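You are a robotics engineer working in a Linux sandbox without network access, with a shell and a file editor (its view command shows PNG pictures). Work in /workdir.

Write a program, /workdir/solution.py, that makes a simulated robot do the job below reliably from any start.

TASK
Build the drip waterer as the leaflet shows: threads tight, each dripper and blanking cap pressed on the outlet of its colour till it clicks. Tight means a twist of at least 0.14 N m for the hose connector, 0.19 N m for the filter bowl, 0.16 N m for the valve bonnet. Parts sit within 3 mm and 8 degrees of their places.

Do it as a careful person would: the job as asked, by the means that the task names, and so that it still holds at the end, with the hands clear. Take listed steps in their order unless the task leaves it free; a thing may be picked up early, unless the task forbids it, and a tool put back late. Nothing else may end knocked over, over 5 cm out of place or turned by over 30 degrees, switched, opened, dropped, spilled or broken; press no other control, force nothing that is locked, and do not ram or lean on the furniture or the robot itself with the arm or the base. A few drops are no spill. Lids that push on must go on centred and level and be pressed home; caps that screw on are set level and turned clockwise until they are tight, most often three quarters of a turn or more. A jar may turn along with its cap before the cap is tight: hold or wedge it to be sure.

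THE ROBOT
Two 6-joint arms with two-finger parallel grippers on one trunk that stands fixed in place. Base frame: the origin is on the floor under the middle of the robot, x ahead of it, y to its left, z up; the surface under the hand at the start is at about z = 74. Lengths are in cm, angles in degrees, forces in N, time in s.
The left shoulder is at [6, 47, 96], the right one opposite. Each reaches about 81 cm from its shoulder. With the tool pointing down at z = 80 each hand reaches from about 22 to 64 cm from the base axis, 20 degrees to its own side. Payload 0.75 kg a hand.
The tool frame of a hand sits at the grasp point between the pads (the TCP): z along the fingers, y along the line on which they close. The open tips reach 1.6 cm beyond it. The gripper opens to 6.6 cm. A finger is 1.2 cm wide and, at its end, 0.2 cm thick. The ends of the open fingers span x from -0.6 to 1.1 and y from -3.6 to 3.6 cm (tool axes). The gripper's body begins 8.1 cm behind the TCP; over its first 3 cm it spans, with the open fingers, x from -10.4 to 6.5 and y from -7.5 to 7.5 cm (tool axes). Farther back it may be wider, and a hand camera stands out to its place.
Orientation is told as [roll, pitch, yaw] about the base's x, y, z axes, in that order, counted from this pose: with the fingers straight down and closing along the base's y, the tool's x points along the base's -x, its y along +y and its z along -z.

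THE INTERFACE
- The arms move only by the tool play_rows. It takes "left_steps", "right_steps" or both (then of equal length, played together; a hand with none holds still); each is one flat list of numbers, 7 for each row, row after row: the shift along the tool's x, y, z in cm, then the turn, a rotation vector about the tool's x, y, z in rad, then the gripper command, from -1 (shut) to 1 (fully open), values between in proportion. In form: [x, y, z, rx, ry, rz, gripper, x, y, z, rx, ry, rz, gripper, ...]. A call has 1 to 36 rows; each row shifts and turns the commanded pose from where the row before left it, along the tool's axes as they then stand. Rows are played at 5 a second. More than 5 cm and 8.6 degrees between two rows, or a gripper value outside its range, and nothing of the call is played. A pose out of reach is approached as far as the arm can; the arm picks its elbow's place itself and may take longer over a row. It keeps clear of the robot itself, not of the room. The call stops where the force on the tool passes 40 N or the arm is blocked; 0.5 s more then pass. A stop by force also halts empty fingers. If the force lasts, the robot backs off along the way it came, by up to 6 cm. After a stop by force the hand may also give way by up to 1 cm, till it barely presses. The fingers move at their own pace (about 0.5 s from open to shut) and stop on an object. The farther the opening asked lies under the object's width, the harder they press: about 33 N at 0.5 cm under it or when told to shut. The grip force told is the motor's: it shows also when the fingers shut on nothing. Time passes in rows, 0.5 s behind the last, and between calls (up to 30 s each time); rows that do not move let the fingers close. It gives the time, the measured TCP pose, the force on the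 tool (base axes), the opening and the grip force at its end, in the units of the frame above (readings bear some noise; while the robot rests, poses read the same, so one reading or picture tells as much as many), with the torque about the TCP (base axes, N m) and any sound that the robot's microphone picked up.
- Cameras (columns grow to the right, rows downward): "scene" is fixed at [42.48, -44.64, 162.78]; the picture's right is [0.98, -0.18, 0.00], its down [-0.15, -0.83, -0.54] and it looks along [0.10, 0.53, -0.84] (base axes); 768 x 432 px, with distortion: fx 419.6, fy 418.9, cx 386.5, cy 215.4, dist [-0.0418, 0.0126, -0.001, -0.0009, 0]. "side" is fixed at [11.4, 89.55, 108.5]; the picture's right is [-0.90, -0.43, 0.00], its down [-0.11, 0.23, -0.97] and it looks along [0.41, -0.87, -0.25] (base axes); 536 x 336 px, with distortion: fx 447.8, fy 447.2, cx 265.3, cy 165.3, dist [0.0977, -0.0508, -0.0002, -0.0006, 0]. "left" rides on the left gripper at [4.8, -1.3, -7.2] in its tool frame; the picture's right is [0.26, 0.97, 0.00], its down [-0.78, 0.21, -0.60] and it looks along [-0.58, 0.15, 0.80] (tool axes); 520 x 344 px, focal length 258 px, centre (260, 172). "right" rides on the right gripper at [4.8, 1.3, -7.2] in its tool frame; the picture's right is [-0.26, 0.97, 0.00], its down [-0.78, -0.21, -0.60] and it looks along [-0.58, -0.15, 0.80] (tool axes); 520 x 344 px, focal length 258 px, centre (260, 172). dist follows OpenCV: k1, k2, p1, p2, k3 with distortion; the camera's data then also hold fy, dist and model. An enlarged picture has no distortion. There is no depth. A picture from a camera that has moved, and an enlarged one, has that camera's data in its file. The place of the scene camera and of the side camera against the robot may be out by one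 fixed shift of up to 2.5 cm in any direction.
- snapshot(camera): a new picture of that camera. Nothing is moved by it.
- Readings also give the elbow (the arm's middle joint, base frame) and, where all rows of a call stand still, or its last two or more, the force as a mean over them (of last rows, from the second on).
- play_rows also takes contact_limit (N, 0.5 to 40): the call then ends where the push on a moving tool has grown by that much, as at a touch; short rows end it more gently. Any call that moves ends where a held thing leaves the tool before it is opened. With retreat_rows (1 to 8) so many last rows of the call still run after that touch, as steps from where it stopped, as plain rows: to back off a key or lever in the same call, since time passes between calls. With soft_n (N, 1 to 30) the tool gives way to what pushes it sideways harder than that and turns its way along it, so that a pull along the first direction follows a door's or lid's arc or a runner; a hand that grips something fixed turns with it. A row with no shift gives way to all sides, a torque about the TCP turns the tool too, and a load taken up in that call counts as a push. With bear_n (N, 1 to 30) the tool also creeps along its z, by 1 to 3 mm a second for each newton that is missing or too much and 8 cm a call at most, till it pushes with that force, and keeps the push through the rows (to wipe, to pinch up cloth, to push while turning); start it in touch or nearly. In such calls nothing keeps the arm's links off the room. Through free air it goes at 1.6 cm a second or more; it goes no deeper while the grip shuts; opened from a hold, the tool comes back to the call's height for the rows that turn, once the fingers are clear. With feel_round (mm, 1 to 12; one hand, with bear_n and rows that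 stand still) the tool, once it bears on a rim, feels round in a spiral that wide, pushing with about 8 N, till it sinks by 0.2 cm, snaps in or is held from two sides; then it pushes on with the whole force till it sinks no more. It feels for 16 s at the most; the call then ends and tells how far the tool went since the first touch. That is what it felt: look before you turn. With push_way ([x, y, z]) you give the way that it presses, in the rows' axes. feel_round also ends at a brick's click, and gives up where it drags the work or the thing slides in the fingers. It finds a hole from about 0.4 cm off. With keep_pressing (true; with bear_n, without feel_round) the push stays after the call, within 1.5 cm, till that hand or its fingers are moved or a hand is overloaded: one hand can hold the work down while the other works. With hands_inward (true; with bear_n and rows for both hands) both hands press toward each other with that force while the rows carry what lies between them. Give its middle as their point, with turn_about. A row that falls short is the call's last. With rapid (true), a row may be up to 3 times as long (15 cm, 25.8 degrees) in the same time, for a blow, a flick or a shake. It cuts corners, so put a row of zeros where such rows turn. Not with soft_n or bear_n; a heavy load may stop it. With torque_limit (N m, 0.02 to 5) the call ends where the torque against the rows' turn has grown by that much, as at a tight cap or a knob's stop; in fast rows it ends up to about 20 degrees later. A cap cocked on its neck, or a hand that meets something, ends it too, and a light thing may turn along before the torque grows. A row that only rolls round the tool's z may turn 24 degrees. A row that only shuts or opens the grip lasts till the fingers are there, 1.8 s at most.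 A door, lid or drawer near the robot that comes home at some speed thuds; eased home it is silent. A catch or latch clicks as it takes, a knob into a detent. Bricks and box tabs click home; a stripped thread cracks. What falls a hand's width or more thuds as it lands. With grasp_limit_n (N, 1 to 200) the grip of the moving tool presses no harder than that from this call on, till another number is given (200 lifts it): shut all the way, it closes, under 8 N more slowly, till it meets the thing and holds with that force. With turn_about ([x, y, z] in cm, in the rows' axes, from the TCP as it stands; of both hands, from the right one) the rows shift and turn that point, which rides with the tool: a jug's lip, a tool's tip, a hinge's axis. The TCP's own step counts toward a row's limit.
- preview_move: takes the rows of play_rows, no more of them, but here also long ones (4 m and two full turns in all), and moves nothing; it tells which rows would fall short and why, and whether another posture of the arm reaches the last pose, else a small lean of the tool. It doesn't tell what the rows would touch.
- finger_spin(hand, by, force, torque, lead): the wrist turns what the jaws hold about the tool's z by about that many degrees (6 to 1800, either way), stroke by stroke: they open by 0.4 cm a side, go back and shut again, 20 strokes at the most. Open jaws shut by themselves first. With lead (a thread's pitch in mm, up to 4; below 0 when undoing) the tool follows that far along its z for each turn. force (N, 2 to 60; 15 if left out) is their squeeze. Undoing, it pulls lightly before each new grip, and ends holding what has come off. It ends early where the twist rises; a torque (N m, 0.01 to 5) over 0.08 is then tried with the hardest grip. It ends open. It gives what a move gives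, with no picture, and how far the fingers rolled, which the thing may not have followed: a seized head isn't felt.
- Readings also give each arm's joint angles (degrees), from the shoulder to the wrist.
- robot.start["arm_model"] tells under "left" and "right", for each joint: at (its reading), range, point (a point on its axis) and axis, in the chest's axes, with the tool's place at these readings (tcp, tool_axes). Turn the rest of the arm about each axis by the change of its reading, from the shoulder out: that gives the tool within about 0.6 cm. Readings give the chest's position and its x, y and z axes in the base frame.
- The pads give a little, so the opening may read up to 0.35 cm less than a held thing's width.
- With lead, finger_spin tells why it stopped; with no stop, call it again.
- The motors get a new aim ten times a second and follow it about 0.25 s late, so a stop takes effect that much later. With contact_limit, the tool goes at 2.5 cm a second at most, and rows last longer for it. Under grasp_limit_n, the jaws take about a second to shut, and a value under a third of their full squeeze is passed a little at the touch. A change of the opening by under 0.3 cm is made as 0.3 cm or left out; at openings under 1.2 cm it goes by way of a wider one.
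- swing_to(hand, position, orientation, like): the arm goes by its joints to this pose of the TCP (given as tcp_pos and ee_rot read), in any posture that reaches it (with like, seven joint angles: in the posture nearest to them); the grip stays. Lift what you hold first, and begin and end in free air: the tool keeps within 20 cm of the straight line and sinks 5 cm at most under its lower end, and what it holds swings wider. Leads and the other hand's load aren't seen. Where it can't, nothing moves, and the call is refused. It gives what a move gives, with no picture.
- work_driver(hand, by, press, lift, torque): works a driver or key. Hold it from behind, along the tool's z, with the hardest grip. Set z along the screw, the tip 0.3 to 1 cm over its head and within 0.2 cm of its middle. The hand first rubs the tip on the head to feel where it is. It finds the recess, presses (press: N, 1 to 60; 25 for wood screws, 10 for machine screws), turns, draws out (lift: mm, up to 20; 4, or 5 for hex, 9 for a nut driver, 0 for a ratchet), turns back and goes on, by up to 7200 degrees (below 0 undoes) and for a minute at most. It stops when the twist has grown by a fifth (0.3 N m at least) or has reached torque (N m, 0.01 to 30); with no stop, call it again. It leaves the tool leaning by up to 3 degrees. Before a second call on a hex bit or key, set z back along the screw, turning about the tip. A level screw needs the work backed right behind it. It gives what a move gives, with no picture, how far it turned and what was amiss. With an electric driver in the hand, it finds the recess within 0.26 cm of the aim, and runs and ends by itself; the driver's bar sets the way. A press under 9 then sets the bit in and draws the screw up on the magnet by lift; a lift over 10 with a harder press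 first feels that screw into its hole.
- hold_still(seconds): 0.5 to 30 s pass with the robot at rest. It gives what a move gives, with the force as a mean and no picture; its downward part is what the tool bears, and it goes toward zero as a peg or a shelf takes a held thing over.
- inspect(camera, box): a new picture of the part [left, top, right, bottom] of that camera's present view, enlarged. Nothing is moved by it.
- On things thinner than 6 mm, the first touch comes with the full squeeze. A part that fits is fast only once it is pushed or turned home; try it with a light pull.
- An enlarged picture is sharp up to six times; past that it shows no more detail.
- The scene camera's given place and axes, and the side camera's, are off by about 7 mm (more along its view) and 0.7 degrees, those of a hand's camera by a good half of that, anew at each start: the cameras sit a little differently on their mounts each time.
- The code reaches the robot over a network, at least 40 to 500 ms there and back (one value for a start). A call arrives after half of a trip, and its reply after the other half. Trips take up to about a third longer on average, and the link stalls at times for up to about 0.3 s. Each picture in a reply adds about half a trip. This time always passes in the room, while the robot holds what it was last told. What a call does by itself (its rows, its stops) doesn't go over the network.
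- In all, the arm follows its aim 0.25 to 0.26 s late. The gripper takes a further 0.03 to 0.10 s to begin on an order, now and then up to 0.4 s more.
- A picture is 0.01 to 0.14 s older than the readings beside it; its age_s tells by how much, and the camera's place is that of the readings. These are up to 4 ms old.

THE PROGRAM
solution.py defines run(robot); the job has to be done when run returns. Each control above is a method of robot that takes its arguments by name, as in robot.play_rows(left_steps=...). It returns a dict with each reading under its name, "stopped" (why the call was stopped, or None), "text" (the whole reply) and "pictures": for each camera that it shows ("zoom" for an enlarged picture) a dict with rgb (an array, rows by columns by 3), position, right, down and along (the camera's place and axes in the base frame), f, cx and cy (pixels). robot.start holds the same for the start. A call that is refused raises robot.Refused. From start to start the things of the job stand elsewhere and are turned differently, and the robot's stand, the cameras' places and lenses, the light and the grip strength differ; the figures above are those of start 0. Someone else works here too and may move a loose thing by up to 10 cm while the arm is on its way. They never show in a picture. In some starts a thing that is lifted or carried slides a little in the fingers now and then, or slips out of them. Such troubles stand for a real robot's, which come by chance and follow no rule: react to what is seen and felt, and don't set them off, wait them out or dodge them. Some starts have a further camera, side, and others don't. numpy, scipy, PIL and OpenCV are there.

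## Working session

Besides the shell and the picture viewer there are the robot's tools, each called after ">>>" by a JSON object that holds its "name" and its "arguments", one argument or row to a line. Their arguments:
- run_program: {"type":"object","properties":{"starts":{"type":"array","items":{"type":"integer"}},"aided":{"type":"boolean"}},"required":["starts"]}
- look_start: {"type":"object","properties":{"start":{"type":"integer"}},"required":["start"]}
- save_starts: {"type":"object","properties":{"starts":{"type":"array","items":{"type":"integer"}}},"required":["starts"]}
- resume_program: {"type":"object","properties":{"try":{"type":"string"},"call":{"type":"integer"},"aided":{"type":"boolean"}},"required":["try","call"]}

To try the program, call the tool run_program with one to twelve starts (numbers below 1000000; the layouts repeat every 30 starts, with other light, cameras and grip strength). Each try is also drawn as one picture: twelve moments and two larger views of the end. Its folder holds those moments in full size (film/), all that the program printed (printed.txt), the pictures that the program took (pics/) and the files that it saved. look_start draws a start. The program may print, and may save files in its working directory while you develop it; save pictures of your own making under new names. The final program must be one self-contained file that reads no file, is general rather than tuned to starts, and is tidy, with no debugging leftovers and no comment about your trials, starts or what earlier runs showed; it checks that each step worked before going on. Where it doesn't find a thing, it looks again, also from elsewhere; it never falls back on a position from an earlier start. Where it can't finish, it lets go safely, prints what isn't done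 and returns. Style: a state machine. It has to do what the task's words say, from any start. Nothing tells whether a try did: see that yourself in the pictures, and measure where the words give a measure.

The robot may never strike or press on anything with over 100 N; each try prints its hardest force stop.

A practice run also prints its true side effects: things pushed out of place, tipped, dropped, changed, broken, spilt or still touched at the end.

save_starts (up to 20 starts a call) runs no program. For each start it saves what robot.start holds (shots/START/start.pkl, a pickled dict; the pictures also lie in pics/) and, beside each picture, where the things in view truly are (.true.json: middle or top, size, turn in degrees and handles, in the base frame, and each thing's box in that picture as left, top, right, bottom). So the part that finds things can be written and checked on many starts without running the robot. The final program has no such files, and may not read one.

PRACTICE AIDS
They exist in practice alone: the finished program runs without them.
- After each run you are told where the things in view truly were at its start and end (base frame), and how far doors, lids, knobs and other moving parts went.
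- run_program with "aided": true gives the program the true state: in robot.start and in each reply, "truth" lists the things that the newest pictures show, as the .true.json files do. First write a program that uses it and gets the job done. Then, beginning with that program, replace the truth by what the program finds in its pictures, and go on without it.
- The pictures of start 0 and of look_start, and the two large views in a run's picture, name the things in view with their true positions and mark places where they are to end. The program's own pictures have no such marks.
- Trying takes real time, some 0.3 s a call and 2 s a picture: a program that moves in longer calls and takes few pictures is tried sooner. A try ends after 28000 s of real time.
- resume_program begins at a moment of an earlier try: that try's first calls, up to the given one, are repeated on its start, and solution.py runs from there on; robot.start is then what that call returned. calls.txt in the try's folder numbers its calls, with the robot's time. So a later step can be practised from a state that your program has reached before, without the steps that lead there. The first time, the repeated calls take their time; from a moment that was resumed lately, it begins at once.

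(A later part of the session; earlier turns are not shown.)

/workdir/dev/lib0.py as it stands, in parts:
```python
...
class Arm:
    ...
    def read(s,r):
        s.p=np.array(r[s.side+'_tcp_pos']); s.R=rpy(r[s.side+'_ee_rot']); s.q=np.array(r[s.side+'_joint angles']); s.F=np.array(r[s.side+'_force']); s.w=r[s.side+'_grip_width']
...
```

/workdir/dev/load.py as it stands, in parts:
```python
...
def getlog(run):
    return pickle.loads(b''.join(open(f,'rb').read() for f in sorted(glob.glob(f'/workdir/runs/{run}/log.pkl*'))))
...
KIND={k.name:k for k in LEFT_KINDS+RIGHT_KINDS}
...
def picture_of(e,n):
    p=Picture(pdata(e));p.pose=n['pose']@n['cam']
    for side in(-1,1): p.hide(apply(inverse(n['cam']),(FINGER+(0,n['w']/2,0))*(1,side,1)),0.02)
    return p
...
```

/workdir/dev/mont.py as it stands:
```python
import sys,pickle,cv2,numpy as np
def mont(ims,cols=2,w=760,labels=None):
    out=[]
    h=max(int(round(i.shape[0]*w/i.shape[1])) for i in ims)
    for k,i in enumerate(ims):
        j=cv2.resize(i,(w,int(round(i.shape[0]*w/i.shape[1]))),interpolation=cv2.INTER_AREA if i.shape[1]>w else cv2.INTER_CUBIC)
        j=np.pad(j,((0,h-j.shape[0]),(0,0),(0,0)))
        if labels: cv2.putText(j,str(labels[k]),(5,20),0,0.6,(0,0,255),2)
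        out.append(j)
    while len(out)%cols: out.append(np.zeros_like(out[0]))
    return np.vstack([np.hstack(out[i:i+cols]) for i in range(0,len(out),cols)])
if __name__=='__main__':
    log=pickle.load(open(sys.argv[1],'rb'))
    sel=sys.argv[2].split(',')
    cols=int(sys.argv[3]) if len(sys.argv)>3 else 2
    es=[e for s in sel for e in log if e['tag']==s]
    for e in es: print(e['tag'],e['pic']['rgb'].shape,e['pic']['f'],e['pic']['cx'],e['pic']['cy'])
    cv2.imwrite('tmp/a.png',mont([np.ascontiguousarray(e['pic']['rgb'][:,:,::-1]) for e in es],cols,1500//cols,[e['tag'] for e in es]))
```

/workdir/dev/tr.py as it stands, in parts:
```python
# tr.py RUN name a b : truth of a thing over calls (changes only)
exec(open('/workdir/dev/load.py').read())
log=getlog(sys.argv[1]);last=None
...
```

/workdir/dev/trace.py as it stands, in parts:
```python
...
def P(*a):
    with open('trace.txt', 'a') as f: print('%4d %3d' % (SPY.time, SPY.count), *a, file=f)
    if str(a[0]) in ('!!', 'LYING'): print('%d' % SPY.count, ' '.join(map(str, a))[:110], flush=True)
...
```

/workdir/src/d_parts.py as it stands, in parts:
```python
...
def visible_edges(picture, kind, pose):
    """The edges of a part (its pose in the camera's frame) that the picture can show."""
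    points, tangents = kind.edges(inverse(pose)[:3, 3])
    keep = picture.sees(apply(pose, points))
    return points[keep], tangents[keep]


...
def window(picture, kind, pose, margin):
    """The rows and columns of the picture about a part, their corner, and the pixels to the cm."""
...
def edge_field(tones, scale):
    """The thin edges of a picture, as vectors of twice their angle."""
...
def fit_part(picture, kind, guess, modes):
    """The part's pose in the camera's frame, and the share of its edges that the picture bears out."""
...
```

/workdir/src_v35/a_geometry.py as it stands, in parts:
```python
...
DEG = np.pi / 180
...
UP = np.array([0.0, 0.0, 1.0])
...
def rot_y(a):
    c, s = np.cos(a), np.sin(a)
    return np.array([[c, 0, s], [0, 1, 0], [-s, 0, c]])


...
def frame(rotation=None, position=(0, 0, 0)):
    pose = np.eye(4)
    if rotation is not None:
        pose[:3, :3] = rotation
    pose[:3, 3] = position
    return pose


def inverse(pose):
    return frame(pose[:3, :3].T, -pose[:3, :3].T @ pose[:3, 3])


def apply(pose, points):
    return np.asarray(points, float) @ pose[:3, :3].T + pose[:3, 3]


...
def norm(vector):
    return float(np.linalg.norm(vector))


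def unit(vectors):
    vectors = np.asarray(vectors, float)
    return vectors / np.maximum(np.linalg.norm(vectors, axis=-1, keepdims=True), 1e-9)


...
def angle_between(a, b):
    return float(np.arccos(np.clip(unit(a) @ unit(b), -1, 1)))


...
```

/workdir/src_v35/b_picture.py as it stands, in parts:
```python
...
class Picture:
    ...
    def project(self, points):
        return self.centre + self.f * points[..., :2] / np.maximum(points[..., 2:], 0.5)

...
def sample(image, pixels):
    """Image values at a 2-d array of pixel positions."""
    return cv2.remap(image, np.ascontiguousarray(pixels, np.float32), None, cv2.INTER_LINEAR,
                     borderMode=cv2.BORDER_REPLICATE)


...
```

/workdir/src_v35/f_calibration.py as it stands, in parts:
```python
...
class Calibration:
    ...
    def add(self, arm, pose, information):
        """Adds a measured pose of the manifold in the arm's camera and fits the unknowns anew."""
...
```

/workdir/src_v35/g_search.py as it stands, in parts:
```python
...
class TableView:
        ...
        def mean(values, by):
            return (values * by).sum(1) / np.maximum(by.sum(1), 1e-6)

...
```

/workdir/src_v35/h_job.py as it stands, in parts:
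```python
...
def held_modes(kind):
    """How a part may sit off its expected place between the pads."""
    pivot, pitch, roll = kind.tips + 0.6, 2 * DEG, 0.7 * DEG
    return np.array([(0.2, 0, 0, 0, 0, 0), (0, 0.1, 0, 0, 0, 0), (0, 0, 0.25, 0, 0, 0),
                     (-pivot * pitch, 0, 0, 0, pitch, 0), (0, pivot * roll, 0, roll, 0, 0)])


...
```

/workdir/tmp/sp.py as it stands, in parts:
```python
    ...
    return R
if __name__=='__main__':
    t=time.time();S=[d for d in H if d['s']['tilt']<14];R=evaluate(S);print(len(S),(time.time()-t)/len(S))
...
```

View /workdir/tmp/a.png

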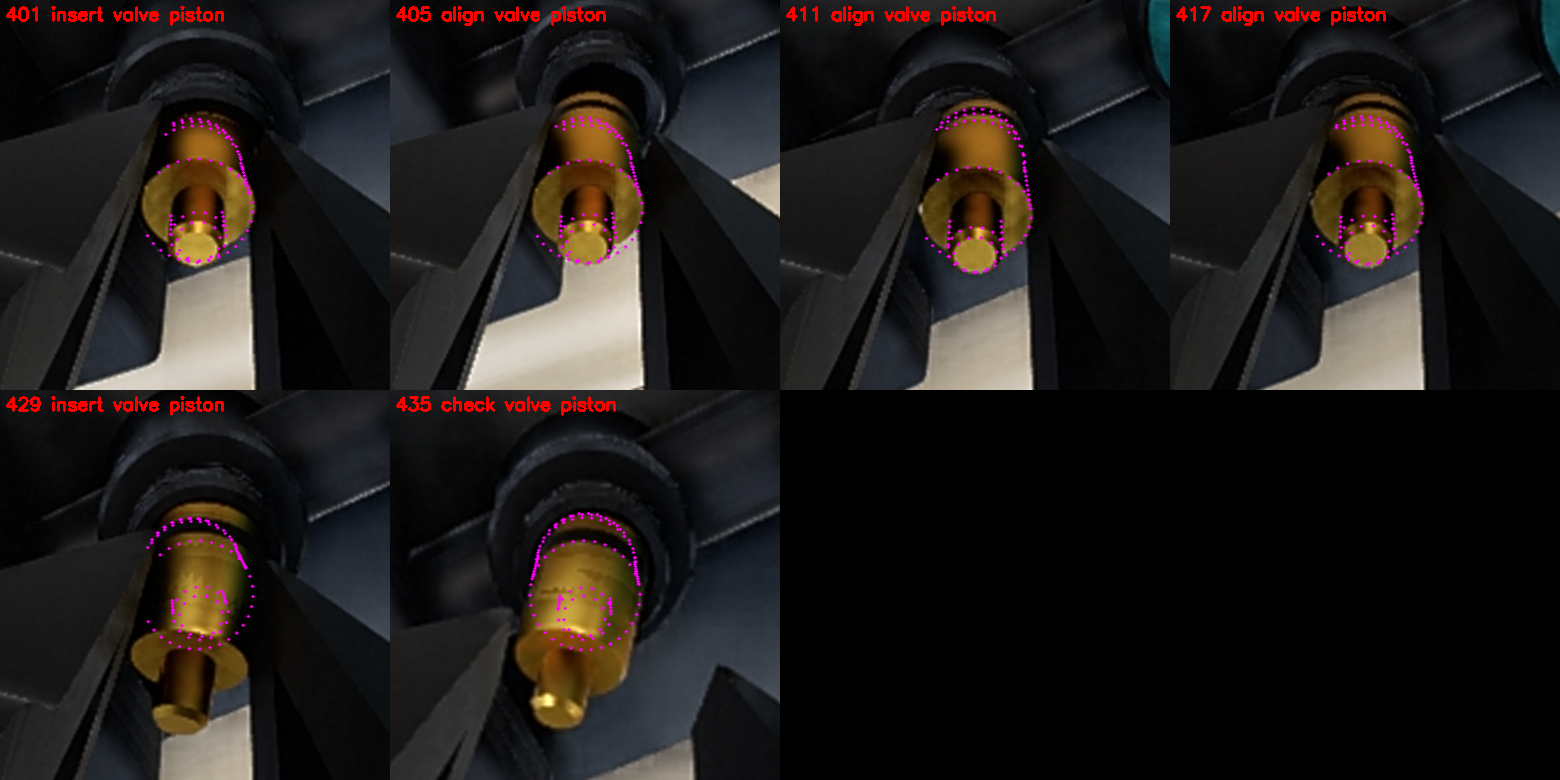

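```bash
cd /workdir; cat > tmp/mk2.py <<'EOF'
exec(open('/workdir/dev/load.py').read())
import os
D=[]
for run in sorted(os.listdir('runs')):
    if run[:3] not in sys.argv[1:]: continue
    log=getlog(run);P={};F={};seen=set()
    for x in log:
        if x['kind']=='note' and x['tag']=='fit': F.setdefault(x['n'],[]).append(x)
        if x['kind']=='note' and x['tag']=='pose': P[x['n']]=x
    for e in log:
        if e.get('pics') and e['n'] in F and e['n'] in P and e['tag'].split()[0] in('align','insert','check') and 'spring' not in e['tag']:
            f=F[e['n']][0];W=f['cam']@f['T'];k=KIND[f['kind_']];ts=[t for t in e['r']['truth'] if t['name']==k.name]
            if not ts: continue
            t=min(ts,key=lambda t:norm(np.array(t['centre'])-W[:3,3]))
            if e['tag'] in seen and t['tilt']<6: continue
            seen.add(e['tag']);D.append(dict(run=run,e={k:e[k] for k in('n','tag','pics')},n=P[e['n']],fits=F[e['n']],t=t))
pickle.dump(D,open('data/held.pkl','wb'));print(len(D),sum(d['t']['tilt']>5 for d in D))
EOF
python3 tmp/mk2.py 032 035; cat > tmp/hy.py <<'EOF'
exec(open('/workdir/dev/load.py').read())
D=pickle.load(open('data/held.pkl','rb'))
def agreement(p,kind,pose):
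    points,tangents=visible_edges(p,kind,pose)
    if len(points)<10: return 0,0
    region,corner,scale=window(p,kind,pose,0.1);field=edge_field(p.tones[region],scale)
    soft=cv2.GaussianBlur(field,(0,0),max(0.035*scale,0.5));px=p.project(apply(pose,points))[None];along=unit(p.project(apply(pose,points+0.01*tangents))[None]-px);found=sample(soft,px-corner)
    m=(found[...,0]*(along[...,1]**2-along[...,0]**2)-2*found[...,1]*along.prod(-1))[0]
    return m.mean(),(m>0.2).mean()
def tipped(kind,a):
    pv=frame(None,(kind.tips+0.6)*UP);return pv@frame(rot_y(a*DEG))@inverse(pv)
if __name__=='__main__':
  R=collections.defaultdict(list)
  for i,d in enumerate(D):
    k=KIND[d['fits'][0]['kind_']];f=d['fits'][0]
    if d['t']['tilt']>3 or ('dripper' in k.name and i%3): continue
    p=picture_of(d['e'],d['n']);T,s=fit_part(p,k,f['guess'],f['modes']);right=(s,*agreement(p,k,T));wrong=[]
    for a in(-24,-12,12,24):
        T2,s2=fit_part(p,k,T@tipped(k,a),held_modes(k))
        if angle_between(T2[:3,2],T[:3,2])>7*DEG: wrong.append((s2,*agreement(p,k,T2)))
    R[k.name.split()[-1],d['e']['tag'].split()[0]].append((right,np.max(wrong,0)))
  for k in sorted(R):
    a=np.array(R[k]);print('%-10s %-7s'%k,len(a),'right mean',a[:,0].mean(0),'min',a[:,0].min(0),'wrong mean',a[:,1].mean(0),'max',a[:,1].max(0),'least margin',(a[:,0]-a[:,1]).min(0))
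EOF
python3 tmp/hy.py
```

```text
571 9
bonnet     align   18 right mean [0.86 0.42 0.8 ] min [0.82 0.39 0.74] wrong mean [0.48 0.22 0.47] max [0.58 0.32 0.6 ] least margin [0.28 0.1  0.2 ]
bonnet     check   18 right mean [0.82 0.49 0.88] min [0.76 0.46 0.81] wrong mean [0.43 0.24 0.5 ] max [0.56 0.31 0.6 ] least margin [0.25 0.18 0.31]
bonnet     insert  18 right mean [0.85 0.42 0.8 ] min [0.71 0.34 0.65] wrong mean [0.49 0.23 0.5 ] max [0.56 0.28 0.6 ] least margin [0.28 0.13 0.22]
bowl       align   22 right mean [0.83 0.46 0.82] min [0.75 0.42 0.75] wrong mean [0.47 0.25 0.52] max [0.54 0.29 0.58] least margin [0.29 0.18 0.26]
bowl       check   21 right mean [0.8  0.52 0.88] min [0.74 0.48 0.83] wrong mean [0.47 0.31 0.57] max [0.53 0.36 0.66] least margin [0.24 0.16 0.22]
bowl       insert  22 right mean [0.83 0.46 0.8 ] min [0.75 0.4  0.74] wrong mean [0.47 0.26 0.54] max [0.55 0.32 0.62] least margin [0.24 0.14 0.18]
cap        align   16 right mean [0.84 0.33 0.71] min [0.76 0.27 0.63] wrong mean [0.62 0.24 0.56] max [0.66 0.3  0.65] least margin [0.12 0.05 0.09]
cap        check   16 right mean [0.81 0.44 0.81] min [0.72 0.4  0.72] wrong mean [0.54 0.31 0.63] max [0.64 0.37 0.74] least margin [0.18 0.08 0.1 ]
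cap        insert  16 right mean [0.88 0.38 0.77] min [0.79 0.3  0.65] wrong mean [0.65 0.28 0.61] max [0.71 0.35 0.74] least margin [0.14 0.05 0.06]
connector  align   18 right mean [0.81 0.4  0.81] min [0.78 0.38 0.77] wrong mean [0.55 0.26 0.59] max [0.59 0.3  0.67] least margin [0.22 0.11 0.15]
connector  check   18 right mean [0.77 0.5  0.88] min [0.72 0.47 0.85] wrong mean [0.54 0.36 0.7 ] max [0.59 0.4  0.78] least margin [0.19 0.11 0.14]
connector  insert  18 right mean [0.81 0.4  0.79] min [0.77 0.37 0.75] wrong mean [0.55 0.26 0.59] max [0.62 0.31 0.68] least margin [0.2  0.09 0.09]
dripper    check   23 right mean [0.78 0.39 0.79] min [0.68 0.33 0.68] wrong mean [0.5  0.27 0.61] max [0.61 0.33 0.76] least margin [0.14 0.04 0.03]
dripper    insert  47 right mean [0.84 0.36 0.75] min [0.75 0.29 0.62] wrong mean [0.62 0.26 0.6 ] max [0.73 0.34 0.74] least margin [0.07 0.05 0.05]
piston     align   22 right mean [0.87 0.43 0.84] min [0.83 0.38 0.76] wrong mean [0.63 0.29 0.64] max [0.73 0.34 0.76] least margin [0.13 0.09 0.05]
piston     check   21 right mean [0.67 0.38 0.71] min [0.57 0.31 0.55] wrong mean [0.59 0.32 0.65] max [0.74 0.38 0.73] least margin [-0.11 -0.01 -0.12]
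piston     insert  22 right mean [0.63 0.33 0.63] min [0.   0.08 0.19] wrong mean [0.63 0.32 0.66] max [0.74 0.42 0.78] least margin [-0.18 -0.08 -0.22]
screen     align   22 right mean [0.73 0.41 0.85] min [0.68 0.38 0.8 ] wrong mean [0.56 0.28 0.6 ] max [0.66 0.32 0.71] least margin [0.01 0.08 0.13]
screen     check   22 right mean [0.69 0.43 0.84] min [0.61 0.4  0.75] wrong mean [0.6  0.34 0.66] max [0.78 0.51 0.9 ] least margin [-0.04 -0.08 -0.07]
screen     insert  22 right mean [0.68 0.37 0.78] min [0.59 0.32 0.69] wrong mean [0.58 0.28 0.61] max [0.67 0.32 0.7 ] least margin [-0.01  0.04  0.06]
```

```bash
cd /workdir; sed -n 1,62p src/c_manifold.py
```

```text
# ---------------------------------------------------------------- the manifold
# Its frame: origin under the middle of the plate, x from the tap to the outlets, z up.

PLATE = np.array([[-17.5, -6.25, 0.25], [17.5, 6.25, 1.78]])
BLOCK = np.array([[2.4, -5.6, 0.0], [16.8, 5.6, 5.8]])
PIPE = np.array([[-15.0, -1.3, 0.0], [3.0, 1.3, 5.1]])
SEAT_Z, NECK_Z, POST_RADIUS = 5.8, 7.0, 0.4
PORTS = {"tap": (-14.8, 1.7, 1.0), "filter": (-8.0, 2.6, 1.87), "valve": (-1.2, 1.85, 1.28)}
OUTLETS = [(x, y) for y in (2.6, -2.6) for x in (5.0, 9.6, 14.2)]
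RING_RADIUS, RING_WIDTH = 1.495, 0.43

# Printed words (middle x, middle y, z, letter height), and the straight strokes of their letters.
WORDS = [("TAP", -14.8, -4.686, 1.83, 0.849), ("FILTER", -8.0, -4.686, 1.83, 0.849),
         ("VALVE", -1.2, -4.686, 1.83, 0.849), ("FERN", 5.0, 0.353, 5.83, 0.587),
         ("SHUT", 9.6, 0.353, 5.83, 0.587), ("BASIL", 14.2, 0.353, 5.83, 0.584),
         ("SHUT", 5.0, -4.847, 5.83, 0.587), ("POTHOS", 9.6, -4.847, 5.83, 0.55),
         ("CACTUS", 14.2, -4.847, 5.83, 0.55)]
STEM = (0.2, 0.1, 0.2, 0.9)
LETTERS = {
    "A": (1.050, [(0.19, 0.15, 0.40, 0.75), (0.86, 0.15, 0.65, 0.75)]),
    "B": (1.050, [STEM, (0.35, 0.08, 0.65, 0.08), (0.35, 0.92, 0.6, 0.92)]),
    "C": (1.050, [(0.165, 0.35, 0.165, 0.65)]),
    "E": (0.969, [STEM, (0.4, 0.08, 0.85, 0.08), (0.4, 0.92, 0.82, 0.92)]),
    "F": (0.888, [STEM, (0.4, 0.92, 0.77, 0.92)]),
    "H": (1.050, [STEM, (0.85, 0.1, 0.85, 0.9), (0.38, 0.51, 0.67, 0.51)]),
    "I": (0.404, [STEM]),
    "L": (0.888, [STEM, (0.4, 0.08, 0.77, 0.08)]),
    "N": (1.050, [(0.19, 0.1, 0.19, 0.55), (0.86, 0.45, 0.86, 0.9)]),
    "O": (1.131, [(0.165, 0.35, 0.165, 0.65), (0.965, 0.35, 0.965, 0.65)]),
    "P": (0.969, [STEM, (0.35, 0.92, 0.6, 0.92)]),
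    "R": (1.050, [STEM, (0.35, 0.92, 0.65, 0.92)]),
    "S": (0.969, []),
    "T": (0.888, [(0.444, 0.1, 0.444, 0.75), (0.08, 0.92, 0.8, 0.92)]),
    "U": (1.050, [(0.19, 0.35, 0.19, 0.9), (0.85, 0.35, 0.85, 0.9)]),
    "V": (0.969, [(0.16, 0.85, 0.35, 0.33), (0.81, 0.85, 0.62, 0.33)]),
}
KERNED = ("TA", "LT", "VA", "LV")


def printed_lines():
    """Points, tangents and widths of the bright lines printed on the manifold."""
    points, tangents, widths = [], [], []
    for word, x, y, z, height in WORDS:
        pen, strokes = 0.0, []
        for i, letter in enumerate(word):
            advance, shape = LETTERS[letter]
            strokes += [np.add(stroke, (pen, 0, pen, 0)) for stroke in shape]
            pen += advance - (0.108 if word[i:i + 2] in KERNED else 0)
        for stroke in strokes:
            a, b = (np.append((end - (pen / 2, 0.5)) * height + (x, y), z) for end in (stroke[:2], stroke[2:]))
            count = int(np.ceil(norm(b - a) / 0.22))
            for t in (np.arange(count) + 0.5) / count:
                points.append(a + t * (b - a))
                tangents.append(unit(b - a))
                widths.append(0.2 * height)
    for x, y in OUTLETS:
        for way in circle(28):
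            points.append(way * RING_RADIUS + (x, y, 5.83))
            tangents.append(np.cross(UP, way))
            widths.append(RING_WIDTH)
    return np.array(points), np.array(tangents), np.array(widths)
```

```bash
cd /workdir; wc -l src/*.py; ls runs | tail -5; ls dev tmp | head -100
```

```text
   109 src/a_geometry.py
   107 src/b_picture.py
    47 src/b_shades.py
   230 src/c_manifold.py
   301 src/d_parts.py
   343 src/e_arm.py
    68 src/f_calibration.py
   307 src/g_planning.py
   135 src/g_search.py
   625 src/h_job.py
  2272 total
035_start187
035_start190
035_start191
035_start198
035_start204
dev:
build.sh
calls.py
common.py
dataset.py
fits.py
follow.py
geo.py
harness.py
lib0.py
lib1.py
load.py
mont.py
resume.py
show.py
spring.py
startinfo.py
sub.py
tip_over.py
tr.py
tr.sh
trace.py
truth_eyes.py
x_examine.py
x_raise.py
x_zoom.py

tmp:
P.pkl
V.pkl
a.png
b.png
ba.py
bias.py
bias2.py
bias3.py
bias4.py
cal.pkl
cal2.pkl
crops.py
e.py
e1.py
ev0.pkl
ev1.pkl
ev1.py
ev2.py
ev3.py
ev4.py
ev5.py
ev6.py
exp_ins.py
f0.pkl
f1.pkl
find1.py
hy.py
lying.py
m0.png
m1.png
m2.png
m3.png
m4.png
mk.py
mk2.py
plan.py
pr.py
pulls.py
q.py
resume.py
rows.pkl
slid.py
slid2.py
slides.py
sp.py
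stats.py
stats2.py
t1.py
t10.py
t11.py
t12.py
t2.py
t3.py
t4.py
t5.py
t6.py
t7.py
t8.py
t9.py
tries.py
v.py
```

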